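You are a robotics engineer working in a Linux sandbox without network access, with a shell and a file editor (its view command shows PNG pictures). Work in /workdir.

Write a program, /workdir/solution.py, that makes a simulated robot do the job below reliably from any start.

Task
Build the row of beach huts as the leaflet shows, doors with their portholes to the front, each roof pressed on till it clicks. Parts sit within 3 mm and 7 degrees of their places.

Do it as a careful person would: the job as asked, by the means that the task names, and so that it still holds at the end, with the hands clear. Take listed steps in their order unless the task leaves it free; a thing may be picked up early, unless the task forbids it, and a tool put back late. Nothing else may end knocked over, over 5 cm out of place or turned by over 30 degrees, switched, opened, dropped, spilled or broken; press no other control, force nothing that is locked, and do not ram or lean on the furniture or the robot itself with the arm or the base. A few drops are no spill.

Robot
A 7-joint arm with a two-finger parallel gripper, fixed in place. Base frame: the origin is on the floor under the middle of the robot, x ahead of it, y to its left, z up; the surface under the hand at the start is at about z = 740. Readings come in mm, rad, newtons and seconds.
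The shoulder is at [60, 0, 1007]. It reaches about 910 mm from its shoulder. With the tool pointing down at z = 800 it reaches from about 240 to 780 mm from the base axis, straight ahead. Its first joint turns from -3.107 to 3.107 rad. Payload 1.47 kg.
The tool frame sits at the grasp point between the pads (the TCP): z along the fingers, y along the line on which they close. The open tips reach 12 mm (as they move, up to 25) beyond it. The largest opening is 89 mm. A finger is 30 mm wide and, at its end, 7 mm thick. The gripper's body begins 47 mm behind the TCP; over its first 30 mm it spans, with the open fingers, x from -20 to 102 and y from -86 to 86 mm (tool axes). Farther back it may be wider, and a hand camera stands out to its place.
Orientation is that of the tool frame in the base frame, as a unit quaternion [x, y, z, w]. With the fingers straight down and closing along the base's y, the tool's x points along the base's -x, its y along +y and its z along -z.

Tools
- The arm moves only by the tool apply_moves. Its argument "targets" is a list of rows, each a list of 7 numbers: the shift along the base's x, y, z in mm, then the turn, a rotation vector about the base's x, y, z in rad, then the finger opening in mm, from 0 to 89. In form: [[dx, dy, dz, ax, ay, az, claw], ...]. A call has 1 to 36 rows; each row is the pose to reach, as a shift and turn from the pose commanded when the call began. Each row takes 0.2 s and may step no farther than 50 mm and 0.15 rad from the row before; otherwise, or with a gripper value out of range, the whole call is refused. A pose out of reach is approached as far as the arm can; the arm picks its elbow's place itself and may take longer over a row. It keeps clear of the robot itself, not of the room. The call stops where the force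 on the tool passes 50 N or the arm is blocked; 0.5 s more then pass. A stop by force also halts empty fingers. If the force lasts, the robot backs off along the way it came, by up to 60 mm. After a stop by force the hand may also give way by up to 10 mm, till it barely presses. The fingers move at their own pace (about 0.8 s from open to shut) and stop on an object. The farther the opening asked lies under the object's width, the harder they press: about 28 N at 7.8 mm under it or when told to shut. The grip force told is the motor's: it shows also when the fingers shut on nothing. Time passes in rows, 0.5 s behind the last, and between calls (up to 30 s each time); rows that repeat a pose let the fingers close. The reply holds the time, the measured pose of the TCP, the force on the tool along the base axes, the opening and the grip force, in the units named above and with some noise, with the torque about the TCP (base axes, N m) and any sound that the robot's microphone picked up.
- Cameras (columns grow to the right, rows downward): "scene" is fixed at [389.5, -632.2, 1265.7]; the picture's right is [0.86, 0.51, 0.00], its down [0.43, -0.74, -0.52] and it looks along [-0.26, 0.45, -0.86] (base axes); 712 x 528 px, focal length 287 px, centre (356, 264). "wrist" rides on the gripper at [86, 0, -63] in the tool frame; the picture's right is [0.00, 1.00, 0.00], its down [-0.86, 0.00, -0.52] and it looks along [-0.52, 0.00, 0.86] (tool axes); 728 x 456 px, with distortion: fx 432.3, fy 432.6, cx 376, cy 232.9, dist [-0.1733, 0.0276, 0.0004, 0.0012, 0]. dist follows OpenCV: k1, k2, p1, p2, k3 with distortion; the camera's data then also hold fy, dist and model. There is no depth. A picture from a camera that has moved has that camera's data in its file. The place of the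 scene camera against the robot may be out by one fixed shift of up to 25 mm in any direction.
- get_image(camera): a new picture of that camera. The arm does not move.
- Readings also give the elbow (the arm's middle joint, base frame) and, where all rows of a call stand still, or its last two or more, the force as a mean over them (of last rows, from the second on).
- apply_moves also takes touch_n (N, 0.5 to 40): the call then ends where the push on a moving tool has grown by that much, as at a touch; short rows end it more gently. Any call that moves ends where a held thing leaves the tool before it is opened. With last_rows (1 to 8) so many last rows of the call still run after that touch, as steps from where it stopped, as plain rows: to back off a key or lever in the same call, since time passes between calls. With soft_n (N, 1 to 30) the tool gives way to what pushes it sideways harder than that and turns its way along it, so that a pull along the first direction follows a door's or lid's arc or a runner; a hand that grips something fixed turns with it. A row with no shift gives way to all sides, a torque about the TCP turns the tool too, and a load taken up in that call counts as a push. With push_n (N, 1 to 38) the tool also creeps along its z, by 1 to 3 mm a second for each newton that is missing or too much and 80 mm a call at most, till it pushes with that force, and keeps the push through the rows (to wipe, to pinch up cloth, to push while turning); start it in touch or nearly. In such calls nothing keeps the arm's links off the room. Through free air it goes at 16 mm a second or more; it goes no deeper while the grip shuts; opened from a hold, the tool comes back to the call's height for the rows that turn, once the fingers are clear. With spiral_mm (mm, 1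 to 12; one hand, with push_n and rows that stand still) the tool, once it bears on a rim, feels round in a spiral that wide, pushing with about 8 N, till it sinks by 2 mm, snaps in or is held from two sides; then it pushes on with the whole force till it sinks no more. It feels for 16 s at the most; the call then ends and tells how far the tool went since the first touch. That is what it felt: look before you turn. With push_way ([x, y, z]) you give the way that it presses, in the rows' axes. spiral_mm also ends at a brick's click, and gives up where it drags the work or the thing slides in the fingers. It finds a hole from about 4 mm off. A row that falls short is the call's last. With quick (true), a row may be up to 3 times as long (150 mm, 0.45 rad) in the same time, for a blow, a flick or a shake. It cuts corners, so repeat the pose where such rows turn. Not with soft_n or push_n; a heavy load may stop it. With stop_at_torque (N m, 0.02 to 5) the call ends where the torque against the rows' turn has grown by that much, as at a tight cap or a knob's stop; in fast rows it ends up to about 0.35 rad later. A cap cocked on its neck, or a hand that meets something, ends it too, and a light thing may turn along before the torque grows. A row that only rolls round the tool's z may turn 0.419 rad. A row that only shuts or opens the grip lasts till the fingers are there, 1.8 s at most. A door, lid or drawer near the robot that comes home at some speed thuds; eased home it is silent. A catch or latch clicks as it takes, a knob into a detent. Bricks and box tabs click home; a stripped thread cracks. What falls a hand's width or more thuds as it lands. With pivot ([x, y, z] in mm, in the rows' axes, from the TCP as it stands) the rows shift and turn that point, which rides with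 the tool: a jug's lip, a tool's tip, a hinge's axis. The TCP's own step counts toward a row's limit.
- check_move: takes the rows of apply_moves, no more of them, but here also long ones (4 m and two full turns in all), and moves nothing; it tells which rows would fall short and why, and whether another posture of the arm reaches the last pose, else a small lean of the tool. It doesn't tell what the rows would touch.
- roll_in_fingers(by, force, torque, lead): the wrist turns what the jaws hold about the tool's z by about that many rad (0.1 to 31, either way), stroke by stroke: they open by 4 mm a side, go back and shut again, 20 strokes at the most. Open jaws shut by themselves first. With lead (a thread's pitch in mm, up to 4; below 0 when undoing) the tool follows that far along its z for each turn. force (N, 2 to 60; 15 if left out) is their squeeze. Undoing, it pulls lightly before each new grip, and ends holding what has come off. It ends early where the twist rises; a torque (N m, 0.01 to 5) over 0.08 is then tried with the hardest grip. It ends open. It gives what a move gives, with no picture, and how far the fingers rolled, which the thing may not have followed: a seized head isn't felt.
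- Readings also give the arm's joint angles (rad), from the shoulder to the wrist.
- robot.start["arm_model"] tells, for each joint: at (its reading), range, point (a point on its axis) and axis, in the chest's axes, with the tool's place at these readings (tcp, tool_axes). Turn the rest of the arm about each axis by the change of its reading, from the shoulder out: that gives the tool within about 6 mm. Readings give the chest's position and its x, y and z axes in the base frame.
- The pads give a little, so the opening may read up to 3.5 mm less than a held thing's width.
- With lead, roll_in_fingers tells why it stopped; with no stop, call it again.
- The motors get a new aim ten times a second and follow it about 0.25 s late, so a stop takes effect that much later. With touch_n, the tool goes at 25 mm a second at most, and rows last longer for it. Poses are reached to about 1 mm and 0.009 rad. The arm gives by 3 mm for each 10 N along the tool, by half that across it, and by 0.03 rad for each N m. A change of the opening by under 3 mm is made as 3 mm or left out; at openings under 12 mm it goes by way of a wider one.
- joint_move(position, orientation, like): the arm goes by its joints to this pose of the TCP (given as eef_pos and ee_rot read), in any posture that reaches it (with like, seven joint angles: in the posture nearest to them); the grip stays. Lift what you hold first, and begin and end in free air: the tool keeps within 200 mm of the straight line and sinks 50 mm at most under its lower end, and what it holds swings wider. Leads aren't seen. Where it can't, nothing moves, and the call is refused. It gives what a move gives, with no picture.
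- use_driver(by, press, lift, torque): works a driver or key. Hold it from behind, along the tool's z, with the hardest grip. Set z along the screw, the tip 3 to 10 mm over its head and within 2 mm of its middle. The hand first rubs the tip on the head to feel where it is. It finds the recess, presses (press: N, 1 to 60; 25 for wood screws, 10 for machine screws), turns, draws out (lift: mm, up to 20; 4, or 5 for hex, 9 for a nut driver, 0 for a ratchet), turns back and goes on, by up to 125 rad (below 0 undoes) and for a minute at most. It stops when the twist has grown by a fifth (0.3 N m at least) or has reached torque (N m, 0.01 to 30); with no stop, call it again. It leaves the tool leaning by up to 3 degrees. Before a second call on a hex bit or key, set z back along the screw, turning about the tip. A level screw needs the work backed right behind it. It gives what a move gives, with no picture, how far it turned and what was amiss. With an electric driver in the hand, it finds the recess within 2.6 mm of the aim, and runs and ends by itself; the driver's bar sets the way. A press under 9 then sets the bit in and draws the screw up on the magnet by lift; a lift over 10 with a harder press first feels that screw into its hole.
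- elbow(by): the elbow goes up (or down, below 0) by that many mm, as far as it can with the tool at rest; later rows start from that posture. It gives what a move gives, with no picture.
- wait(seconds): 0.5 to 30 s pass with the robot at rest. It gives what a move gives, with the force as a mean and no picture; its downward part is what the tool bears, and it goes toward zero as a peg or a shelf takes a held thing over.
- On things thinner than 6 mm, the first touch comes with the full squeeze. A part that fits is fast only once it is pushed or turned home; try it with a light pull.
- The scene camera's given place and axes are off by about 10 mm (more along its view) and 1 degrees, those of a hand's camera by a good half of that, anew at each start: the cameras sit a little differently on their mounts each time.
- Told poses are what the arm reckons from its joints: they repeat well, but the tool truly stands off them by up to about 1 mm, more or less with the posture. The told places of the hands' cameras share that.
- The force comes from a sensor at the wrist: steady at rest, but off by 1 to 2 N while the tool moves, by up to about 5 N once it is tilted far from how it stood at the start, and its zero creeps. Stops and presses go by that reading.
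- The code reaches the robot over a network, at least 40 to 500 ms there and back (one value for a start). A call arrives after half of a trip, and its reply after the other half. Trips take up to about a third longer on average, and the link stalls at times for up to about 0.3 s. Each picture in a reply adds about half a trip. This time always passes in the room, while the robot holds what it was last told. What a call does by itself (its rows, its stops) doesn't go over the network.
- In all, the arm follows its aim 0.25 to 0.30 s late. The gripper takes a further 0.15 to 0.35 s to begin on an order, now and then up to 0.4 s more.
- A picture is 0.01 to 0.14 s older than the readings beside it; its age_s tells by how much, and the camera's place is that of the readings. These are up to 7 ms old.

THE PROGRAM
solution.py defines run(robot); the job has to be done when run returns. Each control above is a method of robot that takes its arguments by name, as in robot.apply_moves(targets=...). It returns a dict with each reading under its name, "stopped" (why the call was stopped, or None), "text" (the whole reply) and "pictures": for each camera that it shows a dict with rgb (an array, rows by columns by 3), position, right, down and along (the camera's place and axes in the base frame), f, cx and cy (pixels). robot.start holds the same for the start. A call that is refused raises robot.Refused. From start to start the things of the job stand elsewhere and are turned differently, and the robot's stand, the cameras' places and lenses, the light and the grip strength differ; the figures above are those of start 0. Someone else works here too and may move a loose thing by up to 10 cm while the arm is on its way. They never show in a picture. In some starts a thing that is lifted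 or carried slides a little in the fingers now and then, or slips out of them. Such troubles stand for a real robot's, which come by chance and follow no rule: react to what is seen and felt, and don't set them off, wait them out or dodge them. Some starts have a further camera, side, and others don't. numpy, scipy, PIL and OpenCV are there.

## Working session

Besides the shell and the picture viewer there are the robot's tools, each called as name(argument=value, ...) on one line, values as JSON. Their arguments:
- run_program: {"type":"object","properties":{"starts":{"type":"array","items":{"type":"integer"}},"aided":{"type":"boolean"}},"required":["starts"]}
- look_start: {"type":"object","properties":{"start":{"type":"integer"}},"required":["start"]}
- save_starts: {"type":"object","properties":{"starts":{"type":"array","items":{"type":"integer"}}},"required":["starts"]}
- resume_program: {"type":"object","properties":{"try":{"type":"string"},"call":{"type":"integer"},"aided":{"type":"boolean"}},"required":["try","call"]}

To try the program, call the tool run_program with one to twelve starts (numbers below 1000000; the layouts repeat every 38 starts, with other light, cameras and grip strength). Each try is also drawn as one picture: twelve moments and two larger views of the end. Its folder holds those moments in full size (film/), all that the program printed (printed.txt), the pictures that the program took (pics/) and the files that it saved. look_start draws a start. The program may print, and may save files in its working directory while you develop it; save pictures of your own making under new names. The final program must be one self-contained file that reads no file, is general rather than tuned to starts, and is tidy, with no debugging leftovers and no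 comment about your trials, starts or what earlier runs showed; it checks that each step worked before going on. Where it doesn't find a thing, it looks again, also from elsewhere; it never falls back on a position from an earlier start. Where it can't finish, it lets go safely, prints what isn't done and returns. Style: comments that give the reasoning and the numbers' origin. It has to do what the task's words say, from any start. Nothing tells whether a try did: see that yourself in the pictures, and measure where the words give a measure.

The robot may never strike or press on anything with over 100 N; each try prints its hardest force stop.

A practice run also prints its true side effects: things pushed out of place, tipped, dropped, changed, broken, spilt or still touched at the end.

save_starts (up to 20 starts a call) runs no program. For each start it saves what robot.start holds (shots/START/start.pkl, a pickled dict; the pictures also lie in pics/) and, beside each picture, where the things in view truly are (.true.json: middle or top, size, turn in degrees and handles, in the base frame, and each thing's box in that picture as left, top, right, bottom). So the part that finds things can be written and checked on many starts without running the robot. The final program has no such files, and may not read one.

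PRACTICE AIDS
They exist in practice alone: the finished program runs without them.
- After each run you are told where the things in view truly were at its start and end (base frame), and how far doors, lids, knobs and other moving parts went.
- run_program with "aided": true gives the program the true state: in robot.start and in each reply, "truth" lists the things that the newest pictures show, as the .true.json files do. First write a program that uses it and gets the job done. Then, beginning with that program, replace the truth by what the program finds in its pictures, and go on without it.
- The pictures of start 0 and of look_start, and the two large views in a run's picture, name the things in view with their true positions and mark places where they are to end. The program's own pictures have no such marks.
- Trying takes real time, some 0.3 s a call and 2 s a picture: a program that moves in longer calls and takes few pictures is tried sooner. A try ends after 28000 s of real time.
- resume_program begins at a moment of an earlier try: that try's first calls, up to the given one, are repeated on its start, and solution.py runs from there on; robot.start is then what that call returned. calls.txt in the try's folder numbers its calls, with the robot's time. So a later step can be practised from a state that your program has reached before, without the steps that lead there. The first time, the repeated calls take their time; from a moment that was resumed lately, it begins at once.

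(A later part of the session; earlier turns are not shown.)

View /workdir/v/m6.png

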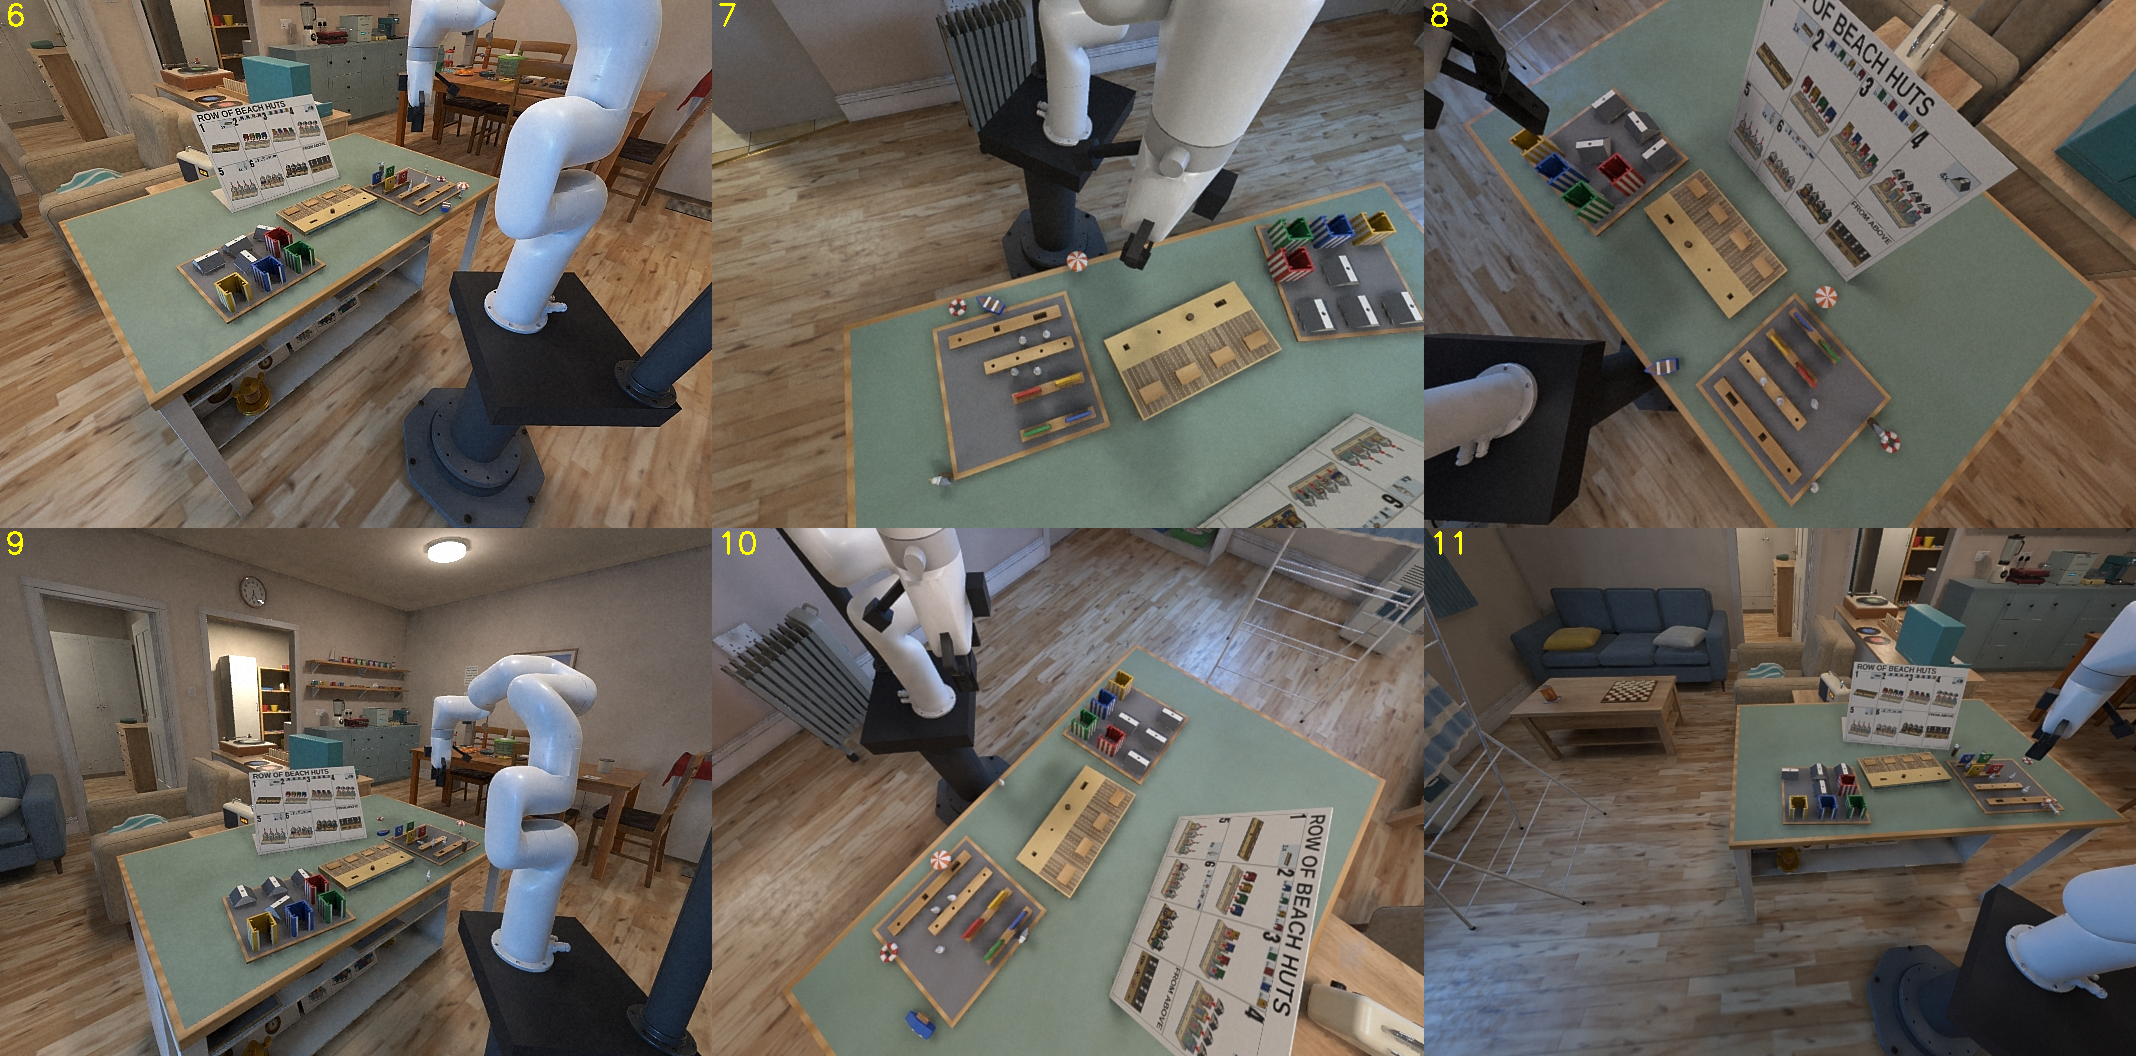

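```bash
cd /workdir; cat > /tmp/t.py <<'E'
import json,glob,pickle,numpy as np
for s in range(38):
    th={}
    for f in sorted(glob.glob(f'shots/{s}/pics/*.true.json')):
        for t in json.load(open(f))['things']:
            th[(t['name'],tuple(t['centre']))]=t
    g=lambda n:[t for t in th.values() if t['name']==n]
    o=f'{s:2d} '
    for n in ['model beach','rowing boat','gull post','parasol']:
        for t in g(n): o+=f" |{n[:4]} {[int(x) for x in t['centre']]} y{t['yaw']:.0f} t{t['tilt']}"
    o+=' fin '+str([(int(t['foot_top_z'][0]),t['tilt']) for t in g('finial')])
    others=set(t['name'] for t in th.values() if not any(k in t['name'] for k in ['beach','boat','gull','parasol','finial','door']))
    print(o,others, len(th))
E
python3 /tmp/t.py
```

```text
 0  |mode [435, -499, 756] y-126 t0 |rowi [-62, -676, 753] y43 t90 |gull [161, -544, 766] y2 t72 |para [37, -559, 770] y136 t0 fin [(748, 0), (748, 0), (748, 0), (750, 0)] set() 16
 1  |mode [520, -429, 756] y-135 t0 |rowi [229, -456, 759] y-178 t37 |gull [145, -503, 768] y58 t0 |para [42, -652, 771] y51 t0 fin [(740, 0), (748, 0), (748, 0), (748, 0)] set() 16
 2  |mode [361, -296, 756] y-129 t0 |rowi [55, -581, 759] y-157 t0 |gull [205, -656, 768] y60 t0 |para [-21, -460, 770] y178 t0 fin [(740, 0), (748, 0), (748, 0), (748, 0)] set() 16
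 3  |mode [465, -318, 756] y-128 t0 |rowi [340, -610, 751] y23 t0 |gull [115, -394, 768] y-169 t0 |para [228, -612, 778] y53 t0 fin [(740, 0), (748, 0), (750, 1), (748, 0)] set() 16
 4  |mode [368, -374, 756] y-135 t0 |rowi [-5, -657, 751] y5 t2 |gull [13, -719, 768] y-174 t0 |para [258, -665, 770] y121 t0 fin [(748, 0), (748, 0), (748, 0), (748, 0)] set() 16
 5  |mode [532, -319, 756] y-132 t0 |rowi [386, -558, 751] y-29 t37 |gull [82, -506, 768] y7 t0 |para [39, -469, 770] y122 t0 fin [(748, 0), (748, 0), (748, 0), (748, 0)] set() 16
 6  |mode [495, -430, 756] y-136 t0 |rowi [119, -439, 751] y-111 t0 |gull [316, -702, 768] y-20 t0 |para [55, -512, 770] y6 t0 fin [(740, 0), (750, 0), (748, 0), (750, 0)] set() 16
 7  |mode [534, -390, 756] y-128 t0 |rowi [155, -502, 751] y-176 t2 |gull [260, -777, 768] y17 t0 |para [270, -352, 770] y-126 t0 fin [(748, 0), (748, 0), (748, 0), (748, 0)] set() 16
 8  |mode [387, -368, 756] y-137 t0 |rowi [132, -294, 751] y103 t0 |gull [57, -688, 776] y43 t0 |para [277, -595, 770] y-82 t0 fin [(737, 31), (750, 0), (750, 0), (748, 0)] set() 16
 9  |mode [417, -333, 756] y-137 t0 |rowi [356, -605, 751] y-142 t180 |gull [65, -472, 776] y-144 t0 |para [35, -646, 771] y-27 t0 fin [(740, 0), (748, 0), (750, 0), (747, 90)] set() 16
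10  |mode [445, -430, 756] y-130 t0 |rowi [105, -781, 753] y144 t90 |gull [310, -653, 776] y58 t0 |para [138, -489, 778] y49 t0 fin [(740, 0), (748, 0), (749, 4), (748, 0)] set() 16
11  |mode [534, -377, 756] y-131 t0 |rowi [326, -663, 751] y-68 t2 |gull [417, -602, 768] y-162 t0 |para [97, -498, 768] y39 t90 fin [(748, 0), (748, 0), (748, 0), (748, 0)] set() 16
12  |mode [514, 142, 756] y-89 t0 |rowi [304, -194, 751] y-150 t2 |gull [370, -340, 768] y1 t0 |para [351, -283, 778] y-45 t0 fin [(740, 0), (750, 0), (748, 0), (748, 0)] set() 16
13  |mode [507, -424, 756] y-139 t0 |rowi [328, -686, 751] y12 t0 |gull [87, -707, 768] y-158 t0 |para [-1, -592, 770] y-74 t0 fin [(748, 0), (748, 0), (747, 90), (748, 0)] set() 16
14  |mode [519, -1, 756] y-77 t0 |rowi [664, -342, 751] y-55 t0 |gull [336, -414, 768] y-53 t0 |para [548, -489, 770] y-160 t0 fin [(740, 0), (748, 0), (750, 0), (748, 0)] set() 16
15  |mode [409, -284, 756] y-137 t0 |rowi [11, -563, 753] y-51 t90 |gull [50, -395, 748] y90 t88 |para [96, -635, 770] y72 t0 fin [(748, 0), (748, 0)] {'lifebuoy', 'hut roof'} 16
16  |mode [474, -337, 756] y-143 t0 |rowi [241, -263, 751] y30 t0 |gull [252, -625, 776] y-115 t0 |para [72, -427, 770] y-47 t0 fin [(740, 0), (748, 0), (748, 0), (748, 0)] set() 16
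17  |mode [473, -476, 756] y-137 t0 |rowi [-13, -648, 753] y24 t90 |gull [36, -587, 768] y-18 t0 |para [380, -690, 771] y38 t0 fin [(745, 90), (748, 0), (748, 0)] {'lifebuoy'} 16
18  |mode [444, -315, 756] y-137 t0 |rowi [-20, -439, 751] y0 t0 |gull [113, -628, 776] y-68 t0 |para [20, -518, 778] y79 t0 fin [(748, 0), (748, 0), (748, 0), (748, 0)] set() 16
19  |mode [484, -350, 756] y-142 t0 |rowi [103, -403, 751] y-133 t37 |gull [77, -634, 752] y66 t86 |para [16, -467, 770] y13 t0 fin [(740, 0), (750, 0), (748, 0)] {'hut roof'} 16
20  |mode [481, -347, 756] y-146 t0 |rowi [191, -396, 764] y-135 t0 |gull [182, -659, 776] y135 t0 |para [106, -559, 778] y43 t0 fin [(748, 0), (748, 0), (748, 0)] {'lifebuoy'} 16
21  |mode [541, -411, 756] y-131 t0 |rowi [182, -627, 759] y162 t0 |gull [246, -767, 768] y-155 t0 |para [175, -486, 770] y-41 t0 fin [(740, 0), (748, 0), (748, 0), (748, 0)] set() 16
22  |mode [374, -362, 756] y-137 t0 |rowi [88, -410, 751] y-92 t0 |gull [68, -639, 776] y40 t0 |para [106, -772, 770] y102 t0 fin [(740, 0), (748, 0), (745, 93), (748, 0)] set() 16
23  |mode [514, -368, 756] y-128 t0 |rowi [59, -560, 753] y-154 t90 |gull [204, -459, 768] y-102 t0 |para [131, -677, 770] y114 t0 fin [(740, 0), (750, 0), (748, 0), (748, 0)] set() 16
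24  |mode [416, -429, 756] y-139 t0 |rowi [68, -722, 751] y-85 t3 |gull [255, -629, 776] y-55 t0 |para [23, -636, 778] y-132 t0 fin [(740, 0), (746, 90), (748, 0), (748, 0)] set() 16
25  |mode [384, -380, 756] y-127 t0 |rowi [123, -774, 756] y55 t24 |gull [14, -523, 776] y83 t0 |para [49, -750, 770] y7 t0 fin [(740, 0), (748, 0), (748, 0), (748, 0)] set() 16
26  |mode [480, -326, 756] y-131 t0 |rowi [174, -307, 753] y-174 t90 |gull [202, -642, 776] y-83 t0 |para [102, -419, 771] y-48 t0 fin [(740, 0), (750, 0), (748, 0), (748, 0)] set() 16
27  |mode [494, 259, 756] y-93 t0 |rowi [310, 202, 751] y44 t0 |gull [529, -19, 776] y100 t0 |para [462, -195, 778] y1 t0 fin [(740, 0), (750, 0), (748, 0), (748, 0)] set() 16
28  |mode [491, -358, 756] y-135 t0 |rowi [250, -253, 751] y177 t0 |gull [336, -627, 747] y-132 t90 |para [134, -587, 778] y76 t0 fin [(748, 0), (748, 0), (748, 0), (748, 0)] set() 16
29  |mode [452, -318, 756] y-133 t0 |rowi [252, -679, 753] y13 t90 |gull [304, -648, 768] y23 t0 |para [131, -677, 770] y29 t0 fin [(740, 0), (748, 0), (746, 90), (748, 0)] set() 16
30  |mode [416, -356, 756] y-136 t0 |rowi [89, -389, 761] y-74 t13 |gull [129, -296, 768] y146 t0 |para [18, -590, 770] y-153 t0 fin [(740, 0), (750, 0), (748, 0), (748, 0)] set() 16
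31  |mode [477, -406, 756] y-127 t0 |rowi [67, -476, 751] y180 t0 |gull [118, -751, 768] y-161 t0 |para [175, -700, 778] y86 t0 fin [(740, 0), (750, 0), (746, 90), (748, 0)] set() 16
32  |mode [475, -348, 756] y-141 t0 |rowi [71, -541, 759] y-138 t39 |gull [2, -509, 752] y51 t86 |para [298, -668, 771] y15 t0 fin [(738, 90), (745, 90), (748, 0), (748, 0)] set() 16
33  |mode [390, -394, 756] y-131 t0 |rowi [-71, -581, 751] y125 t0 |gull [-6, -666, 768] y70 t0 |para [-11, -550, 778] y57 t0 fin [(740, 0), (748, 0), (748, 0), (748, 0)] set() 16
34  |mode [447, 0, 756] y-99 t0 |rowi [300, -368, 751] y-27 t38 |gull [314, -269, 768] y-57 t0 |para [442, -479, 770] y142 t0 fin [(740, 0), (748, 0), (748, 0), (748, 0)] set() 16
35  |mode [364, 377, 756] y-40 t0 |rowi [287, 205, 751] y130 t0 |gull [554, 72, 776] y72 t0 |para [772, 88, 770] y-121 t0 fin [(748, 0), (748, 0), (748, 0), (750, 0)] set() 16
36  |mode [408, -342, 756] y-137 t0 |rowi [-54, -587, 751] y147 t180 |gull [56, -639, 768] y156 t0 |para [123, -704, 770] y134 t0 fin [(740, 0), (748, 0), (748, 0), (748, 0)] set() 16
37  |mode [449, -385, 756] y-136 t0 |rowi [171, -436, 764] y-137 t0 |gull [53, -612, 776] y-159 t0 |para [256, -681, 770] y79 t0 fin [(740, 0), (748, 0), (748, 0), (748, 0)] set() 16
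```

```bash
cd /workdir; mkdir -p dev; cat > dev/cam.py <<'E'
import numpy as np, cv2, json, pickle
def load(path):
    d=json.load(open(path.replace('.png','.json')))
    d['rgb']=cv2.imread(path)[:,:,::-1].copy()
    return d
def ray(p,u,v):
    K=np.array([[p['f'],0,p['cx']],[0,p.get('fy',p['f']),p['cy']],[0,0,1]])
    n=cv2.undistortPointsIter(np.array([[[u,v]]],float),K,np.array(p.get('dist',[0]*5),float),None,None,(3,30,1e-9))[0,0]
    d=n[0]*np.array(p['right'])+n[1]*np.array(p['down'])+np.array(p['along'])
    return np.array(p['position'],float),d/np.linalg.norm(d)
def onz(p,u,v,z):
    o,d=ray(p,u,v); return o+d*(z-o[2])/d[2]
def tri(rs):
    A=np.zeros((3,3));b=np.zeros(3)
    for o,d in rs:
        M=np.eye(3)-np.outer(d,d);A+=M;b+=M@o
    return np.linalg.solve(A,b)
E
cat > /tmp/t.py <<'E'
import sys; sys.path.insert(0,'dev')
from cam import *
p=load('shots/1/pics/000_scene.png'); w=load('shots/1/pics/000_wrist.png')
print(onz(p,400,108,745),onz(p,463,258,745), onz(w,94,260,745))
print(tri([ray(p,463,258),ray(w,94,260)]))
for z in (900,950,1000,1050): print(onz(p,612,186,z))
E
python3 /tmp/t.py
```

```text
[ 796.16278308 -402.32804822  745.        ] [ 467.27554218 -672.48646887  745.        ] [ 474.87336684 -680.27802642  745.        ]
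[ 463.36461531 -668.11590554  759.54984055]
[ 648.78520057 -856.04761354  900.        ]
[ 608.45507403 -821.63331557  950.        ]
[ 568.12494749 -787.21901761 1000.        ]
[ 527.79482095 -752.80471965 1050.        ]
```

```bash
cd /workdir; cat > dev/lib0.py <<'E'
import numpy as np, cv2, math
from scipy.spatial.transform import Rotation as Rot
CAM_AT=np.array([86.,0,-63]); 
CAM_AX=np.array([[0,1,0],[-0.856,0,-0.517],[-0.517,0,0.856]]).T  # cols right, down, along in tool
def down(yaw):
    c,s=math.cos(yaw),math.sin(yaw)
    return np.array([[-c,-s,0],[-s,c,0],[0,0,-1.]])
class Arm:
    def __init__(s,robot):
        s.r=robot; s.take(robot.start); s.claw=89.
    def take(s,r):
        s.last=r; s.p=np.array(r['eef_pos'],float); s.R=Rot.from_quat(r['ee_rot']).as_matrix(); return r
    def goto(s,p=None,R=None,claw=None,step=40,rstep=0.13,**kw):
        p=s.p if p is None else np.array(p,float); R=s.R if R is None else R
        if claw is not None: s.claw=claw
        d=p-s.p; rv=Rot.from_matrix(R@s.R.T).as_rotvec()
        n=max(1,int(math.ceil(max(np.linalg.norm(d)/step,np.linalg.norm(rv)/rstep))))
        m=min(n,36)
        rows=[[*(d*i/n),*(rv*i/n),s.claw] for i in range(1,m+1)]
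        r=s.take(s.r.apply_moves(targets=[[float(x) for x in q] for q in rows],**kw))
        if n>m and not r['stopped']: return s.goto(p,R,claw,step,rstep,**kw)
        return r
    def look(s,cam,target,right):
        a=np.array(target,float)-cam; a/=np.linalg.norm(a)
        r=np.array(right,float); r-=a*(a@r); r/=np.linalg.norm(r)
        C=np.array([r,np.cross(a,r),a]).T
        R=C@CAM_AX.T
        R=Rot.from_matrix(R).as_matrix()
        res=s.goto(cam-R@CAM_AT,R)
        print('look',cam,'err',np.round(s.p-(cam-R@CAM_AT),1),res['stopped'],list(res['pictures']), res['joint angles'])
        return s.r.get_image(camera='wrist')
E
cat dev/lib0.py > solution.py; cat >> solution.py <<'E'
def run(robot):
    A=Arm(robot)
    n=np.array([-0.635,0.772,0]); t=np.array([-0.772,-0.635,0])
    c=np.array([631,-537,750.])+np.array([0,0,140])-n*50
    r=A.goto(A.p+[0,0,20]); print(r['text']); print(r.keys())
    A.look(c+n*330+[0,0,120],c,-t)
    print(A.last['text'])
    A.look(c+n*200+[0,0,70]+t*100+[0,0,60],c+t*100+[0,0,60],-t)
    A.look(c+n*200+[0,0,70]-t*100+[0,0,60],c-t*100+[0,0,60],-t)
    A.look(c+n*200+[0,0,100]-t*100-[0,0,50],c-t*100-[0,0,70],-t)
    A.look(c+n*200+[0,0,100]+t*100-[0,0,50],c+t*100-[0,0,70],-t)
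E
```

```text
(no output)
```

run_program(starts=[1])

```text
start 1: the program ran to its end; ended at 13 s after 11 calls; force stops 0; side effects: none; picture: runs/004_start1/film.png
truly, at the start (base frame, mm): model beach middle [520.0, -429.0, 756.0], turned -135.0 degrees; red beach hut middle [646.0, -225.0, 774.0], turned -140.0 degrees; yellow hut door middle [329.0, -583.0, 775.0], turned -135.0 degrees; finial middle [93.0, -685.0, 760.0], turned 128.0 degrees; yellow beach hut middle [726.0, -46.0, 774.0], turned -140.0 degrees; blue hut door middle [371.0, -626.0, 775.0], turned -135.0 degrees; finial middle [190.0, -585.0, 768.0], turned -51.0 degrees; green beach hut middle [591.0, -158.0, 774.0], turned -140.0 degrees; red hut door middle [279.0, -633.0, 775.0], turned -135.0 degrees; finial middle [257.0, -607.0, 768.0], turned 85.0 degrees; blue beach hut middle [659.0, -102.0, 774.0], turned -140.0 degrees; green hut door middle [322.0, -675.0, 775.0], turned -135.0 degrees; finial middle [247.0, -677.0, 768.0], turned 156.0 degrees; rowing boat middle [229.0, -456.0, 759.0], turned -178.0 degrees; gull post middle [145.0, -503.0, 768.0], turned 58.0 degrees; parasol middle [42.0, -652.0, 771.0], turned 51.0 degrees
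truly, at the end (base frame, mm): model beach middle [520.0, -429.0, 756.0], turned -135.0 degrees; red beach hut middle [646.0, -225.0, 774.0], turned -140.0 degrees; yellow hut door middle [329.0, -583.0, 775.0], turned -135.0 degrees; finial middle [93.0, -685.0, 760.0], turned 128.0 degrees; yellow beach hut middle [726.0, -46.0, 774.0], turned -140.0 degrees; blue hut door middle [371.0, -626.0, 775.0], turned -135.0 degrees; finial middle [190.0, -585.0, 768.0], turned -51.0 degrees; green beach hut middle [591.0, -158.0, 774.0], turned -140.0 degrees; red hut door middle [279.0, -633.0, 775.0], turned -135.0 degrees; finial middle [257.0, -607.0, 768.0], turned 85.0 degrees; blue beach hut middle [659.0, -102.0, 774.0], turned -140.0 degrees; green hut door middle [322.0, -675.0, 775.0], turned -135.0 degrees; finial middle [247.0, -677.0, 768.0], turned 156.0 degrees; rowing boat middle [229.0, -456.0, 759.0], turned -178.0 degrees; gull post middle [145.0, -503.0, 768.0], turned 58.0 degrees; parasol middle [42.0, -652.0, 771.0], turned 51.0 degrees
clock: 0.9
eef_pos: [293.8, -348.3, 1083.2]
ee_rot: [0.0, 1.0, 0.0, 0.0]
force: [-0.2, 0.2, 0.2]
moment: [-0.03, -0.01, 0.0]
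gripper_width: 88.8
grip_force: 0.1
joint angles: [-0.967, -0.201, -0.012, 1.92, -0.002, 1.421, 2.164]
elbow: [55.7, 4.9, 1304.9]
joints allow a turn about the tool's z of: [0.873, -5.236]
chest position: [0.0, 0.1, 1007.1]
chest axes: [[1.0, 0.0, 0.0], [0.0, 1.0, 0.0], [0.0, 0.0, 1.0]]
dict_keys(['stopped', 'text', 'clock', 'eef_pos', 'ee_rot', 'force', 'moment', 'gripper_width', 'grip_force', 'joint angles', 'elbow', "joints allow a turn about the tool's z of", 'chest position', 'chest axes', 'pictures'])
look [ 453.2  -320.84 1010.  ] err [-0.1 -0.2  0.3] None [] [-2.484, -0.859, 1.517, 1.997, 1.257, 0.733, 2.546]
clock: 5.0
eef_pos: [520.7, -403.3, 1015.2]
ee_rot: [0.401, 0.854, -0.142, 0.299]
force: [-0.1, -0.1, 0.2]
moment: [0.01, 0.02, 0.02]
gripper_width: 88.8
grip_force: 0.0
joint angles: [-2.484, -0.859, 1.517, 1.997, 1.257, 0.733, 2.546]
elbow: [265.9, 93.0, 1200.9]
joints allow a turn about the tool's z of: [0.524, -6.283]
chest position: [0.0, 0.1, 1007.1]
chest axes: [[1.0, 0.0, 0.0], [0.0, 1.0, 0.0], [0.0, 0.0, 1.0]]
look [ 458.55 -484.7  1020.  ] err [ 0.9 17.2 -1.5] None [] [-3.061, -1.08, 1.602, 1.529, 1.492, 0.991, 2.463]
look [ 612.95 -357.7  1020.  ] err [-0.1 -0.1  0.8] None [] [-2.936, -1.199, 1.587, 1.285, 1.372, 0.986, 2.89]
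look [ 612.95 -357.7   940.  ] err [ 0.   0.9 -0.4] None [] [-3.042, -1.279, 1.698, 1.183, 1.346, 1.084, 2.936]
look [ 458.55 -484.7   940.  ] err [110.5  91.7   0.6] None [] [-3.06, -1.372, 1.541, 1.279, 1.552, 1.19, 2.787]
```

```bash
cd /workdir; ls -R runs/004_start1; cat runs/004_start1/calls.txt; cat > dev/mont.py <<'E'
import sys,cv2,numpy as np,glob
# mont.py out cols scale files...
out,cols,sc=sys.argv[1],int(sys.argv[2]),float(sys.argv[3])
ims=[]
for f in sys.argv[4:]:
    im=cv2.imread(f); im=cv2.resize(im,None,fx=sc,fy=sc,interpolation=cv2.INTER_CUBIC if sc>1 else cv2.INTER_AREA)
    cv2.putText(im,f.split('/')[-1][:-4],(3,14),0,0.5,(0,255,255),1); ims.append(im)
h=max(i.shape[0] for i in ims); w=max(i.shape[1] for i in ims)
ims=[cv2.copyMakeBorder(i,0,h-i.shape[0],0,w-i.shape[1],0) for i in ims]
while len(ims)%cols: ims.append(ims[0]*0)
cv2.imwrite(out,np.vstack([np.hstack(ims[i:i+cols]) for i in range(0,len(ims),cols)]))
E
python3 dev/mont.py v/a.png 2 1.3 $(ls runs/004_start1/pics/*wrist.png | tail -5 | head -4)
```

```text
runs/004_start1:
calls.txt
film
film.png
pics
printed.txt
solution.py

runs/004_start1/film:
00_0s.png
01_0s.png
02_5s.png
03_5s.png
04_5s.png
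05_5s.png
06_11s.png
07_11s.png
08_11s.png
09_11s.png
10_13s.png
11_13s.png

runs/004_start1/pics:
000_scene.json
000_scene.png
000_side.json
000_side.png
000_wrist.json
000_wrist.png
004_wrist.json
004_wrist.png
006_wrist.json
006_wrist.png
008_wrist.json
008_wrist.png
011_wrist.json
011_wrist.png
013_wrist.json
013_wrist.png
1 0.9 s apply_moves
2 5.0 s apply_moves
3 5.2 s get_image
4 7.3 s apply_moves
5 7.5 s get_image
6 9.7 s apply_moves
7 9.9 s get_image
8 11.4 s apply_moves
9 11.6 s get_image
10 13.0 s apply_moves
11 13.2 s get_image
```

View /workdir/v/a.png

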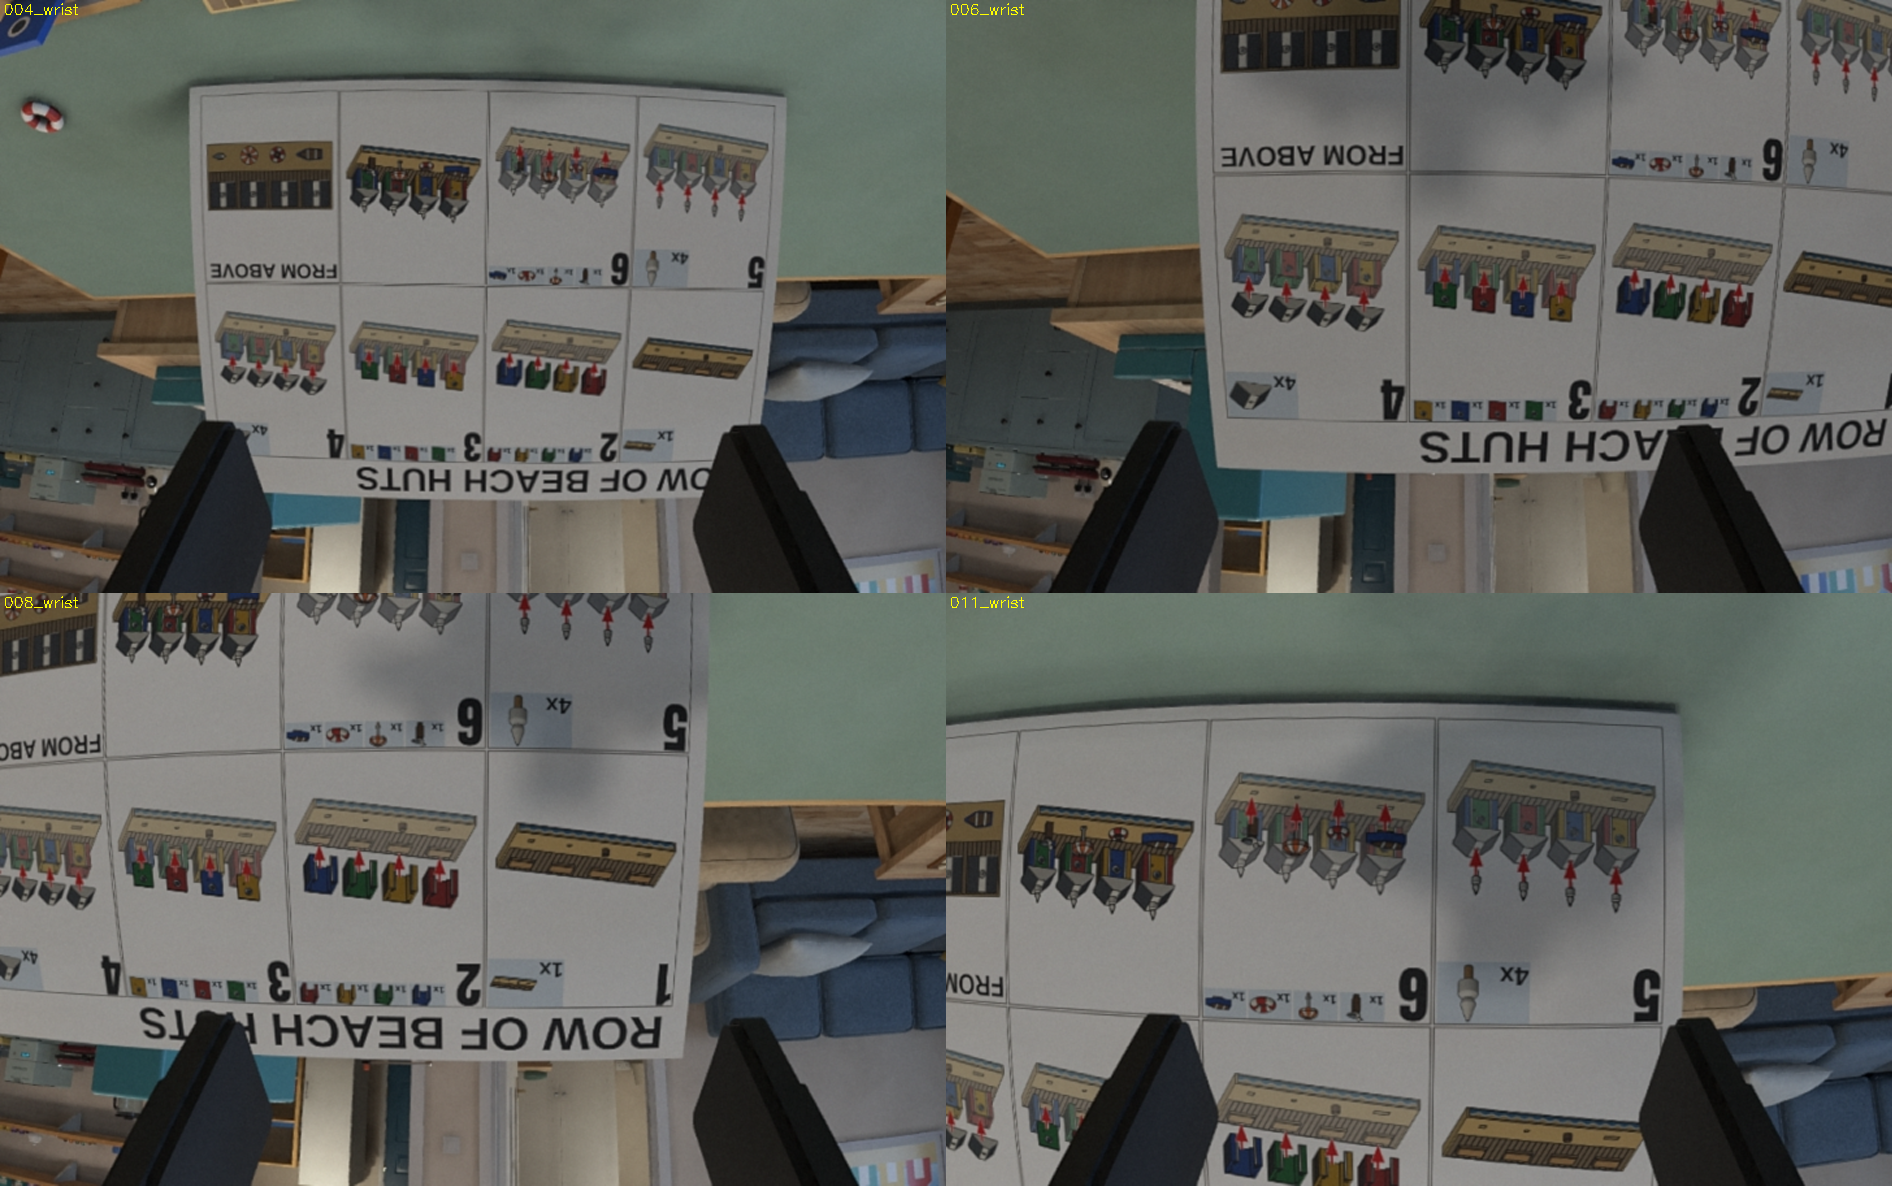

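```bash
cd /workdir; cat > /tmp/t.py <<'E'
import cv2,numpy as np
def crop(f,x0,y0,x1,y1,s,rot=True,g=1.6):
    im=cv2.imread(f)[y0:y1,x0:x1]
    im=cv2.resize(im,None,fx=s,fy=s,interpolation=cv2.INTER_CUBIC)
    im=np.clip(im*g,0,255).astype(np.uint8)
    return im[::-1,::-1] if rot else im
a=crop('runs/004_start1/pics/011_wrist.png',0,100,400,340,4)
b=crop('runs/004_start1/pics/013_wrist.png',100,60,500,300,4)
cv2.imwrite('v/a.png',np.vstack([a,b]))
E
python3 /tmp/t.py
```

```text
(no output)
```

View /workdir/v/a.png

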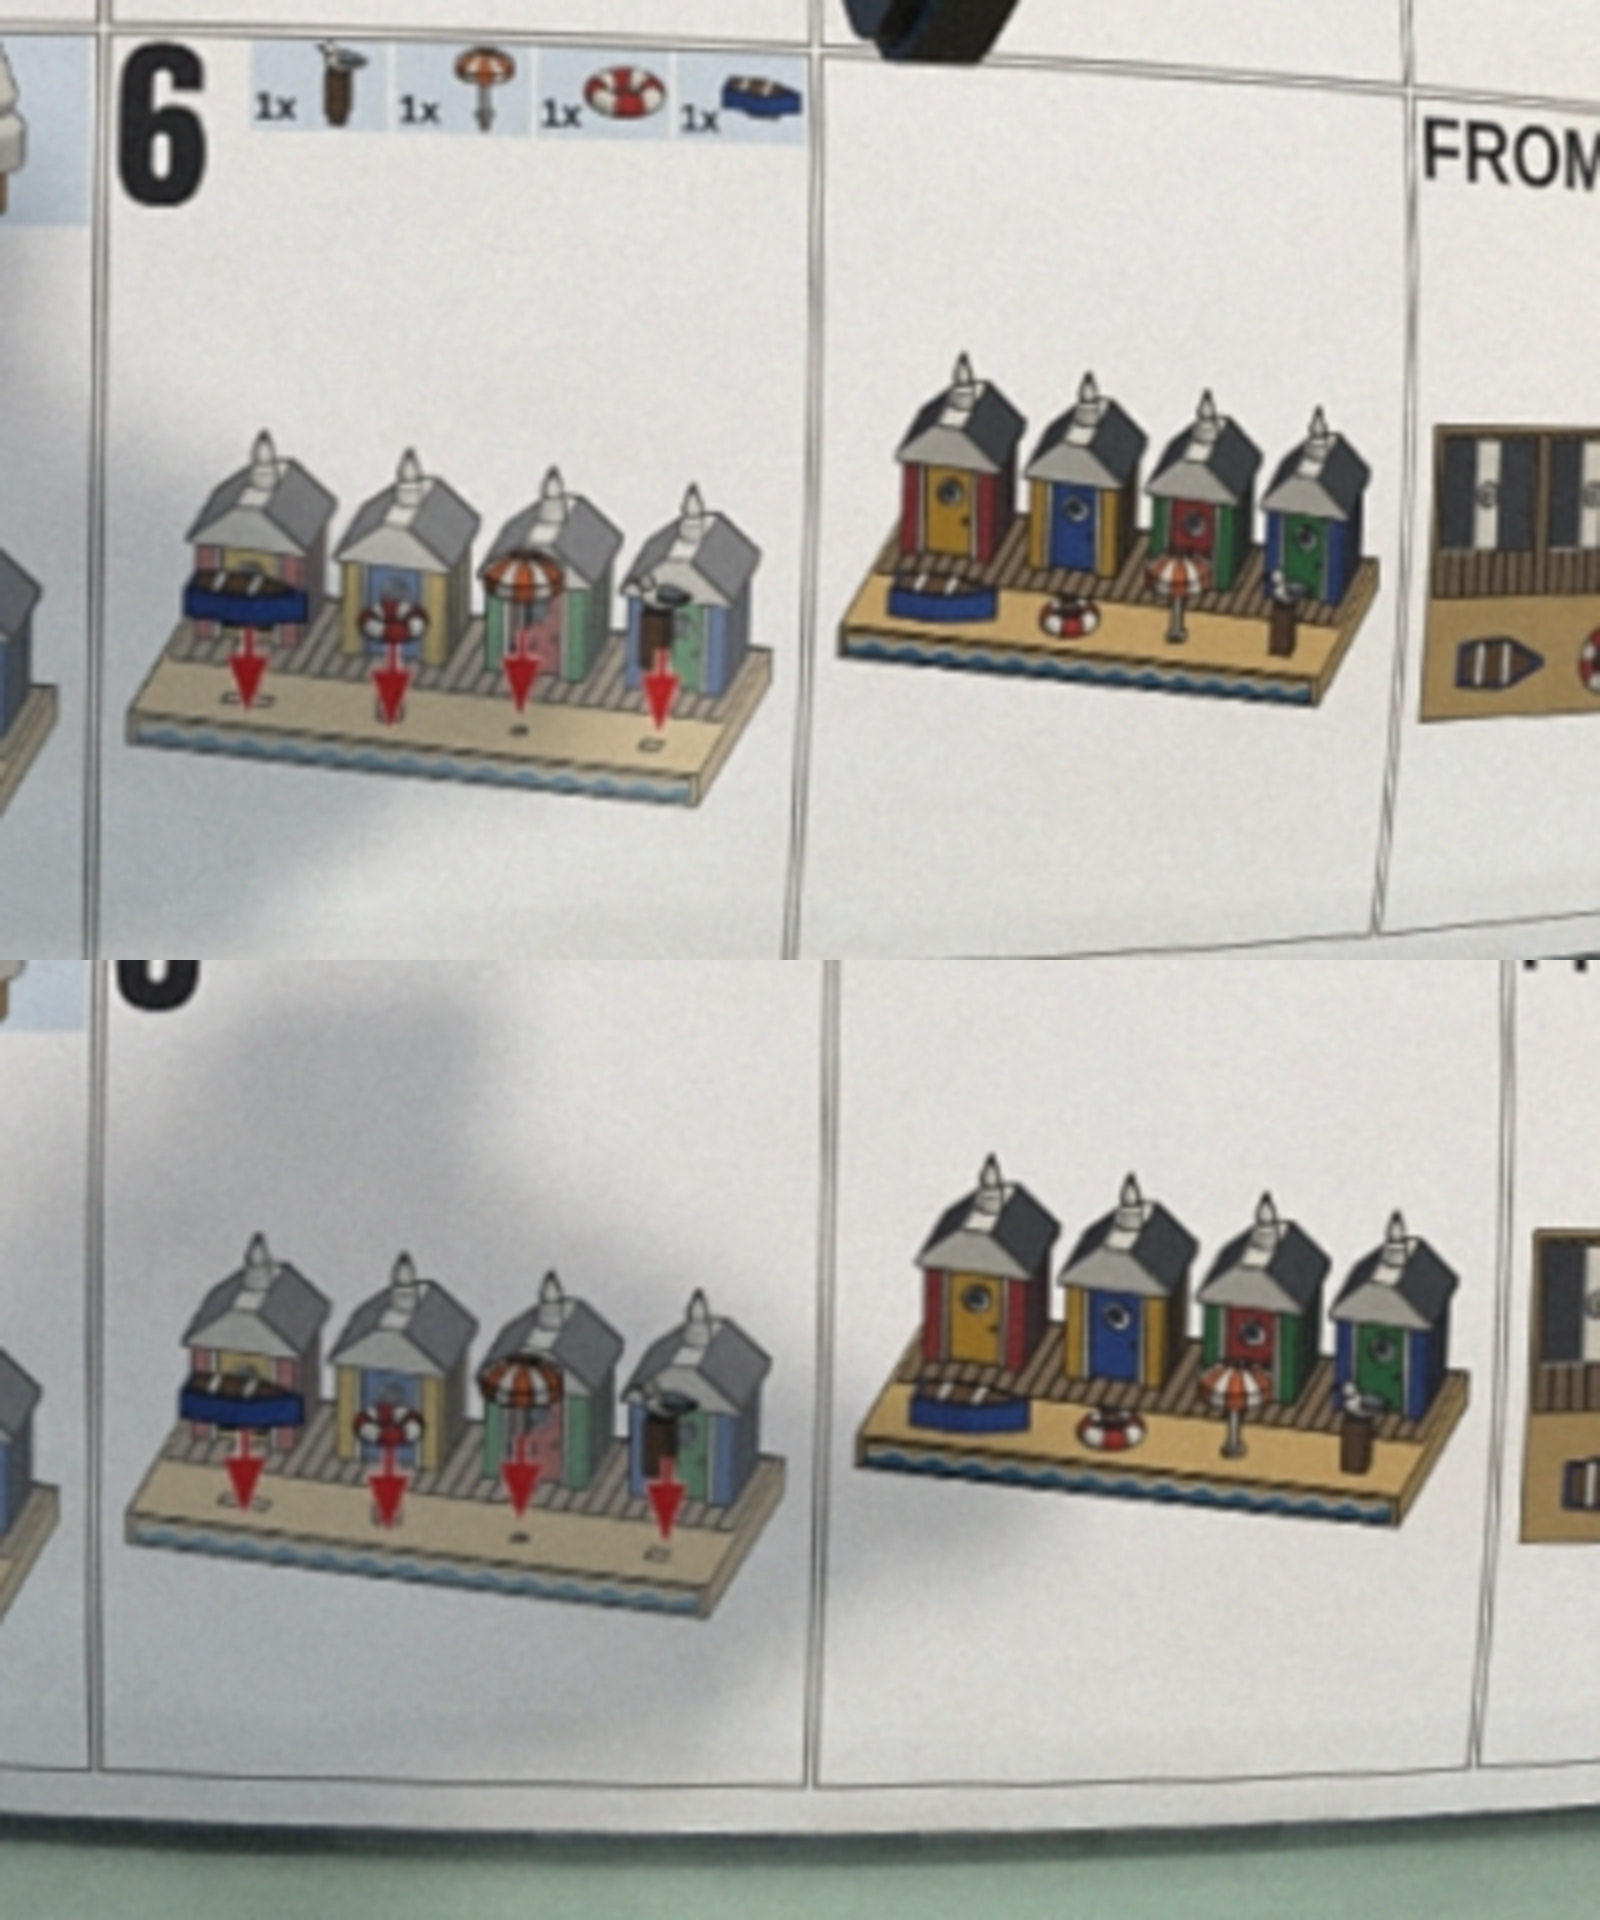

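View /workdir/v/m12.png

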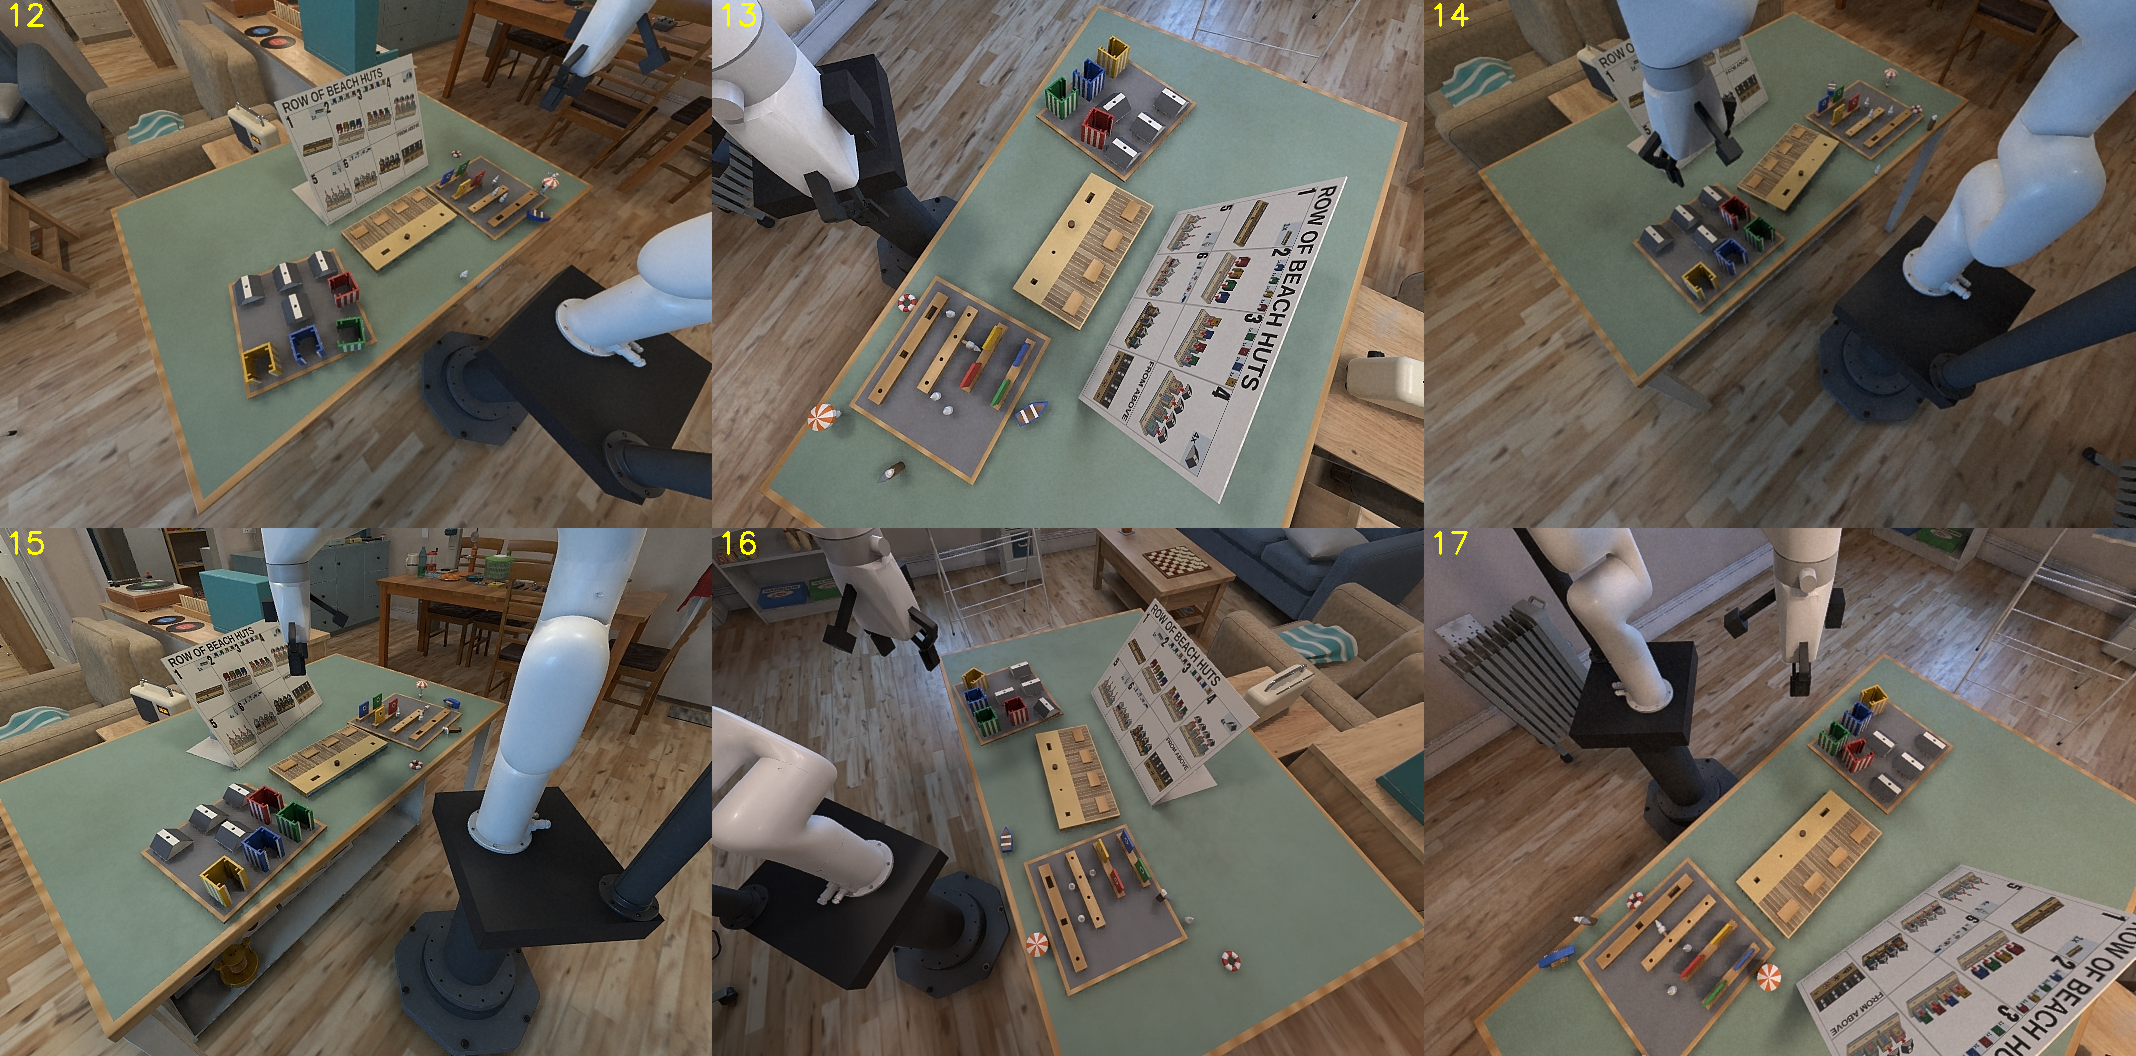

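```bash
cd /workdir; cat dev/lib0.py > solution.py; cat >> solution.py <<'E'
def run(robot):
    A=Arm(robot)
    def view(p,az,el,dist):
        p=np.array(p,float); az=math.radians(az); el=math.radians(el)
        h=np.array([math.cos(az),math.sin(az),0])
        a=h*math.cos(el)-np.array([0,0,math.sin(el)])
        A.look(p-a*dist,p,[-h[1],h[0],0])
    view([646,-225,790],-50,85,200)
    view([591,-158,790],-50,90,140)
    view([591,-158,780],-50,50,170)
    view([591,-158,780],-10,50,170)
    view([700,-190,760],-50,85,200)
    view([700,-190,760],-50,45,200)
    view([700,-190,760],0,45,200)
    view([520,-429,760],-45,88,260)
    view([570,-380,760],-45,60,180)
    view([470,-480,760],-45,60,180)
    view([329,-583,775],-45,55,170)
    view([329,-583,775],-45,88,150)
    view([329,-583,775],-100,55,170)
    view([229,-456,759],-60,88,150)
    view([229,-456,759],-90,50,170)
    view([145,-503,770],-60,88,150)
    view([145,-503,770],-40,40,200)
    view([145,-503,770],-120,40,200)
    view([70,-670,770],-120,40,200)
    view([70,-670,770],-90,88,170)
    view([200,-570,760],-45,88,250)
E
```

```text
(no output)
```

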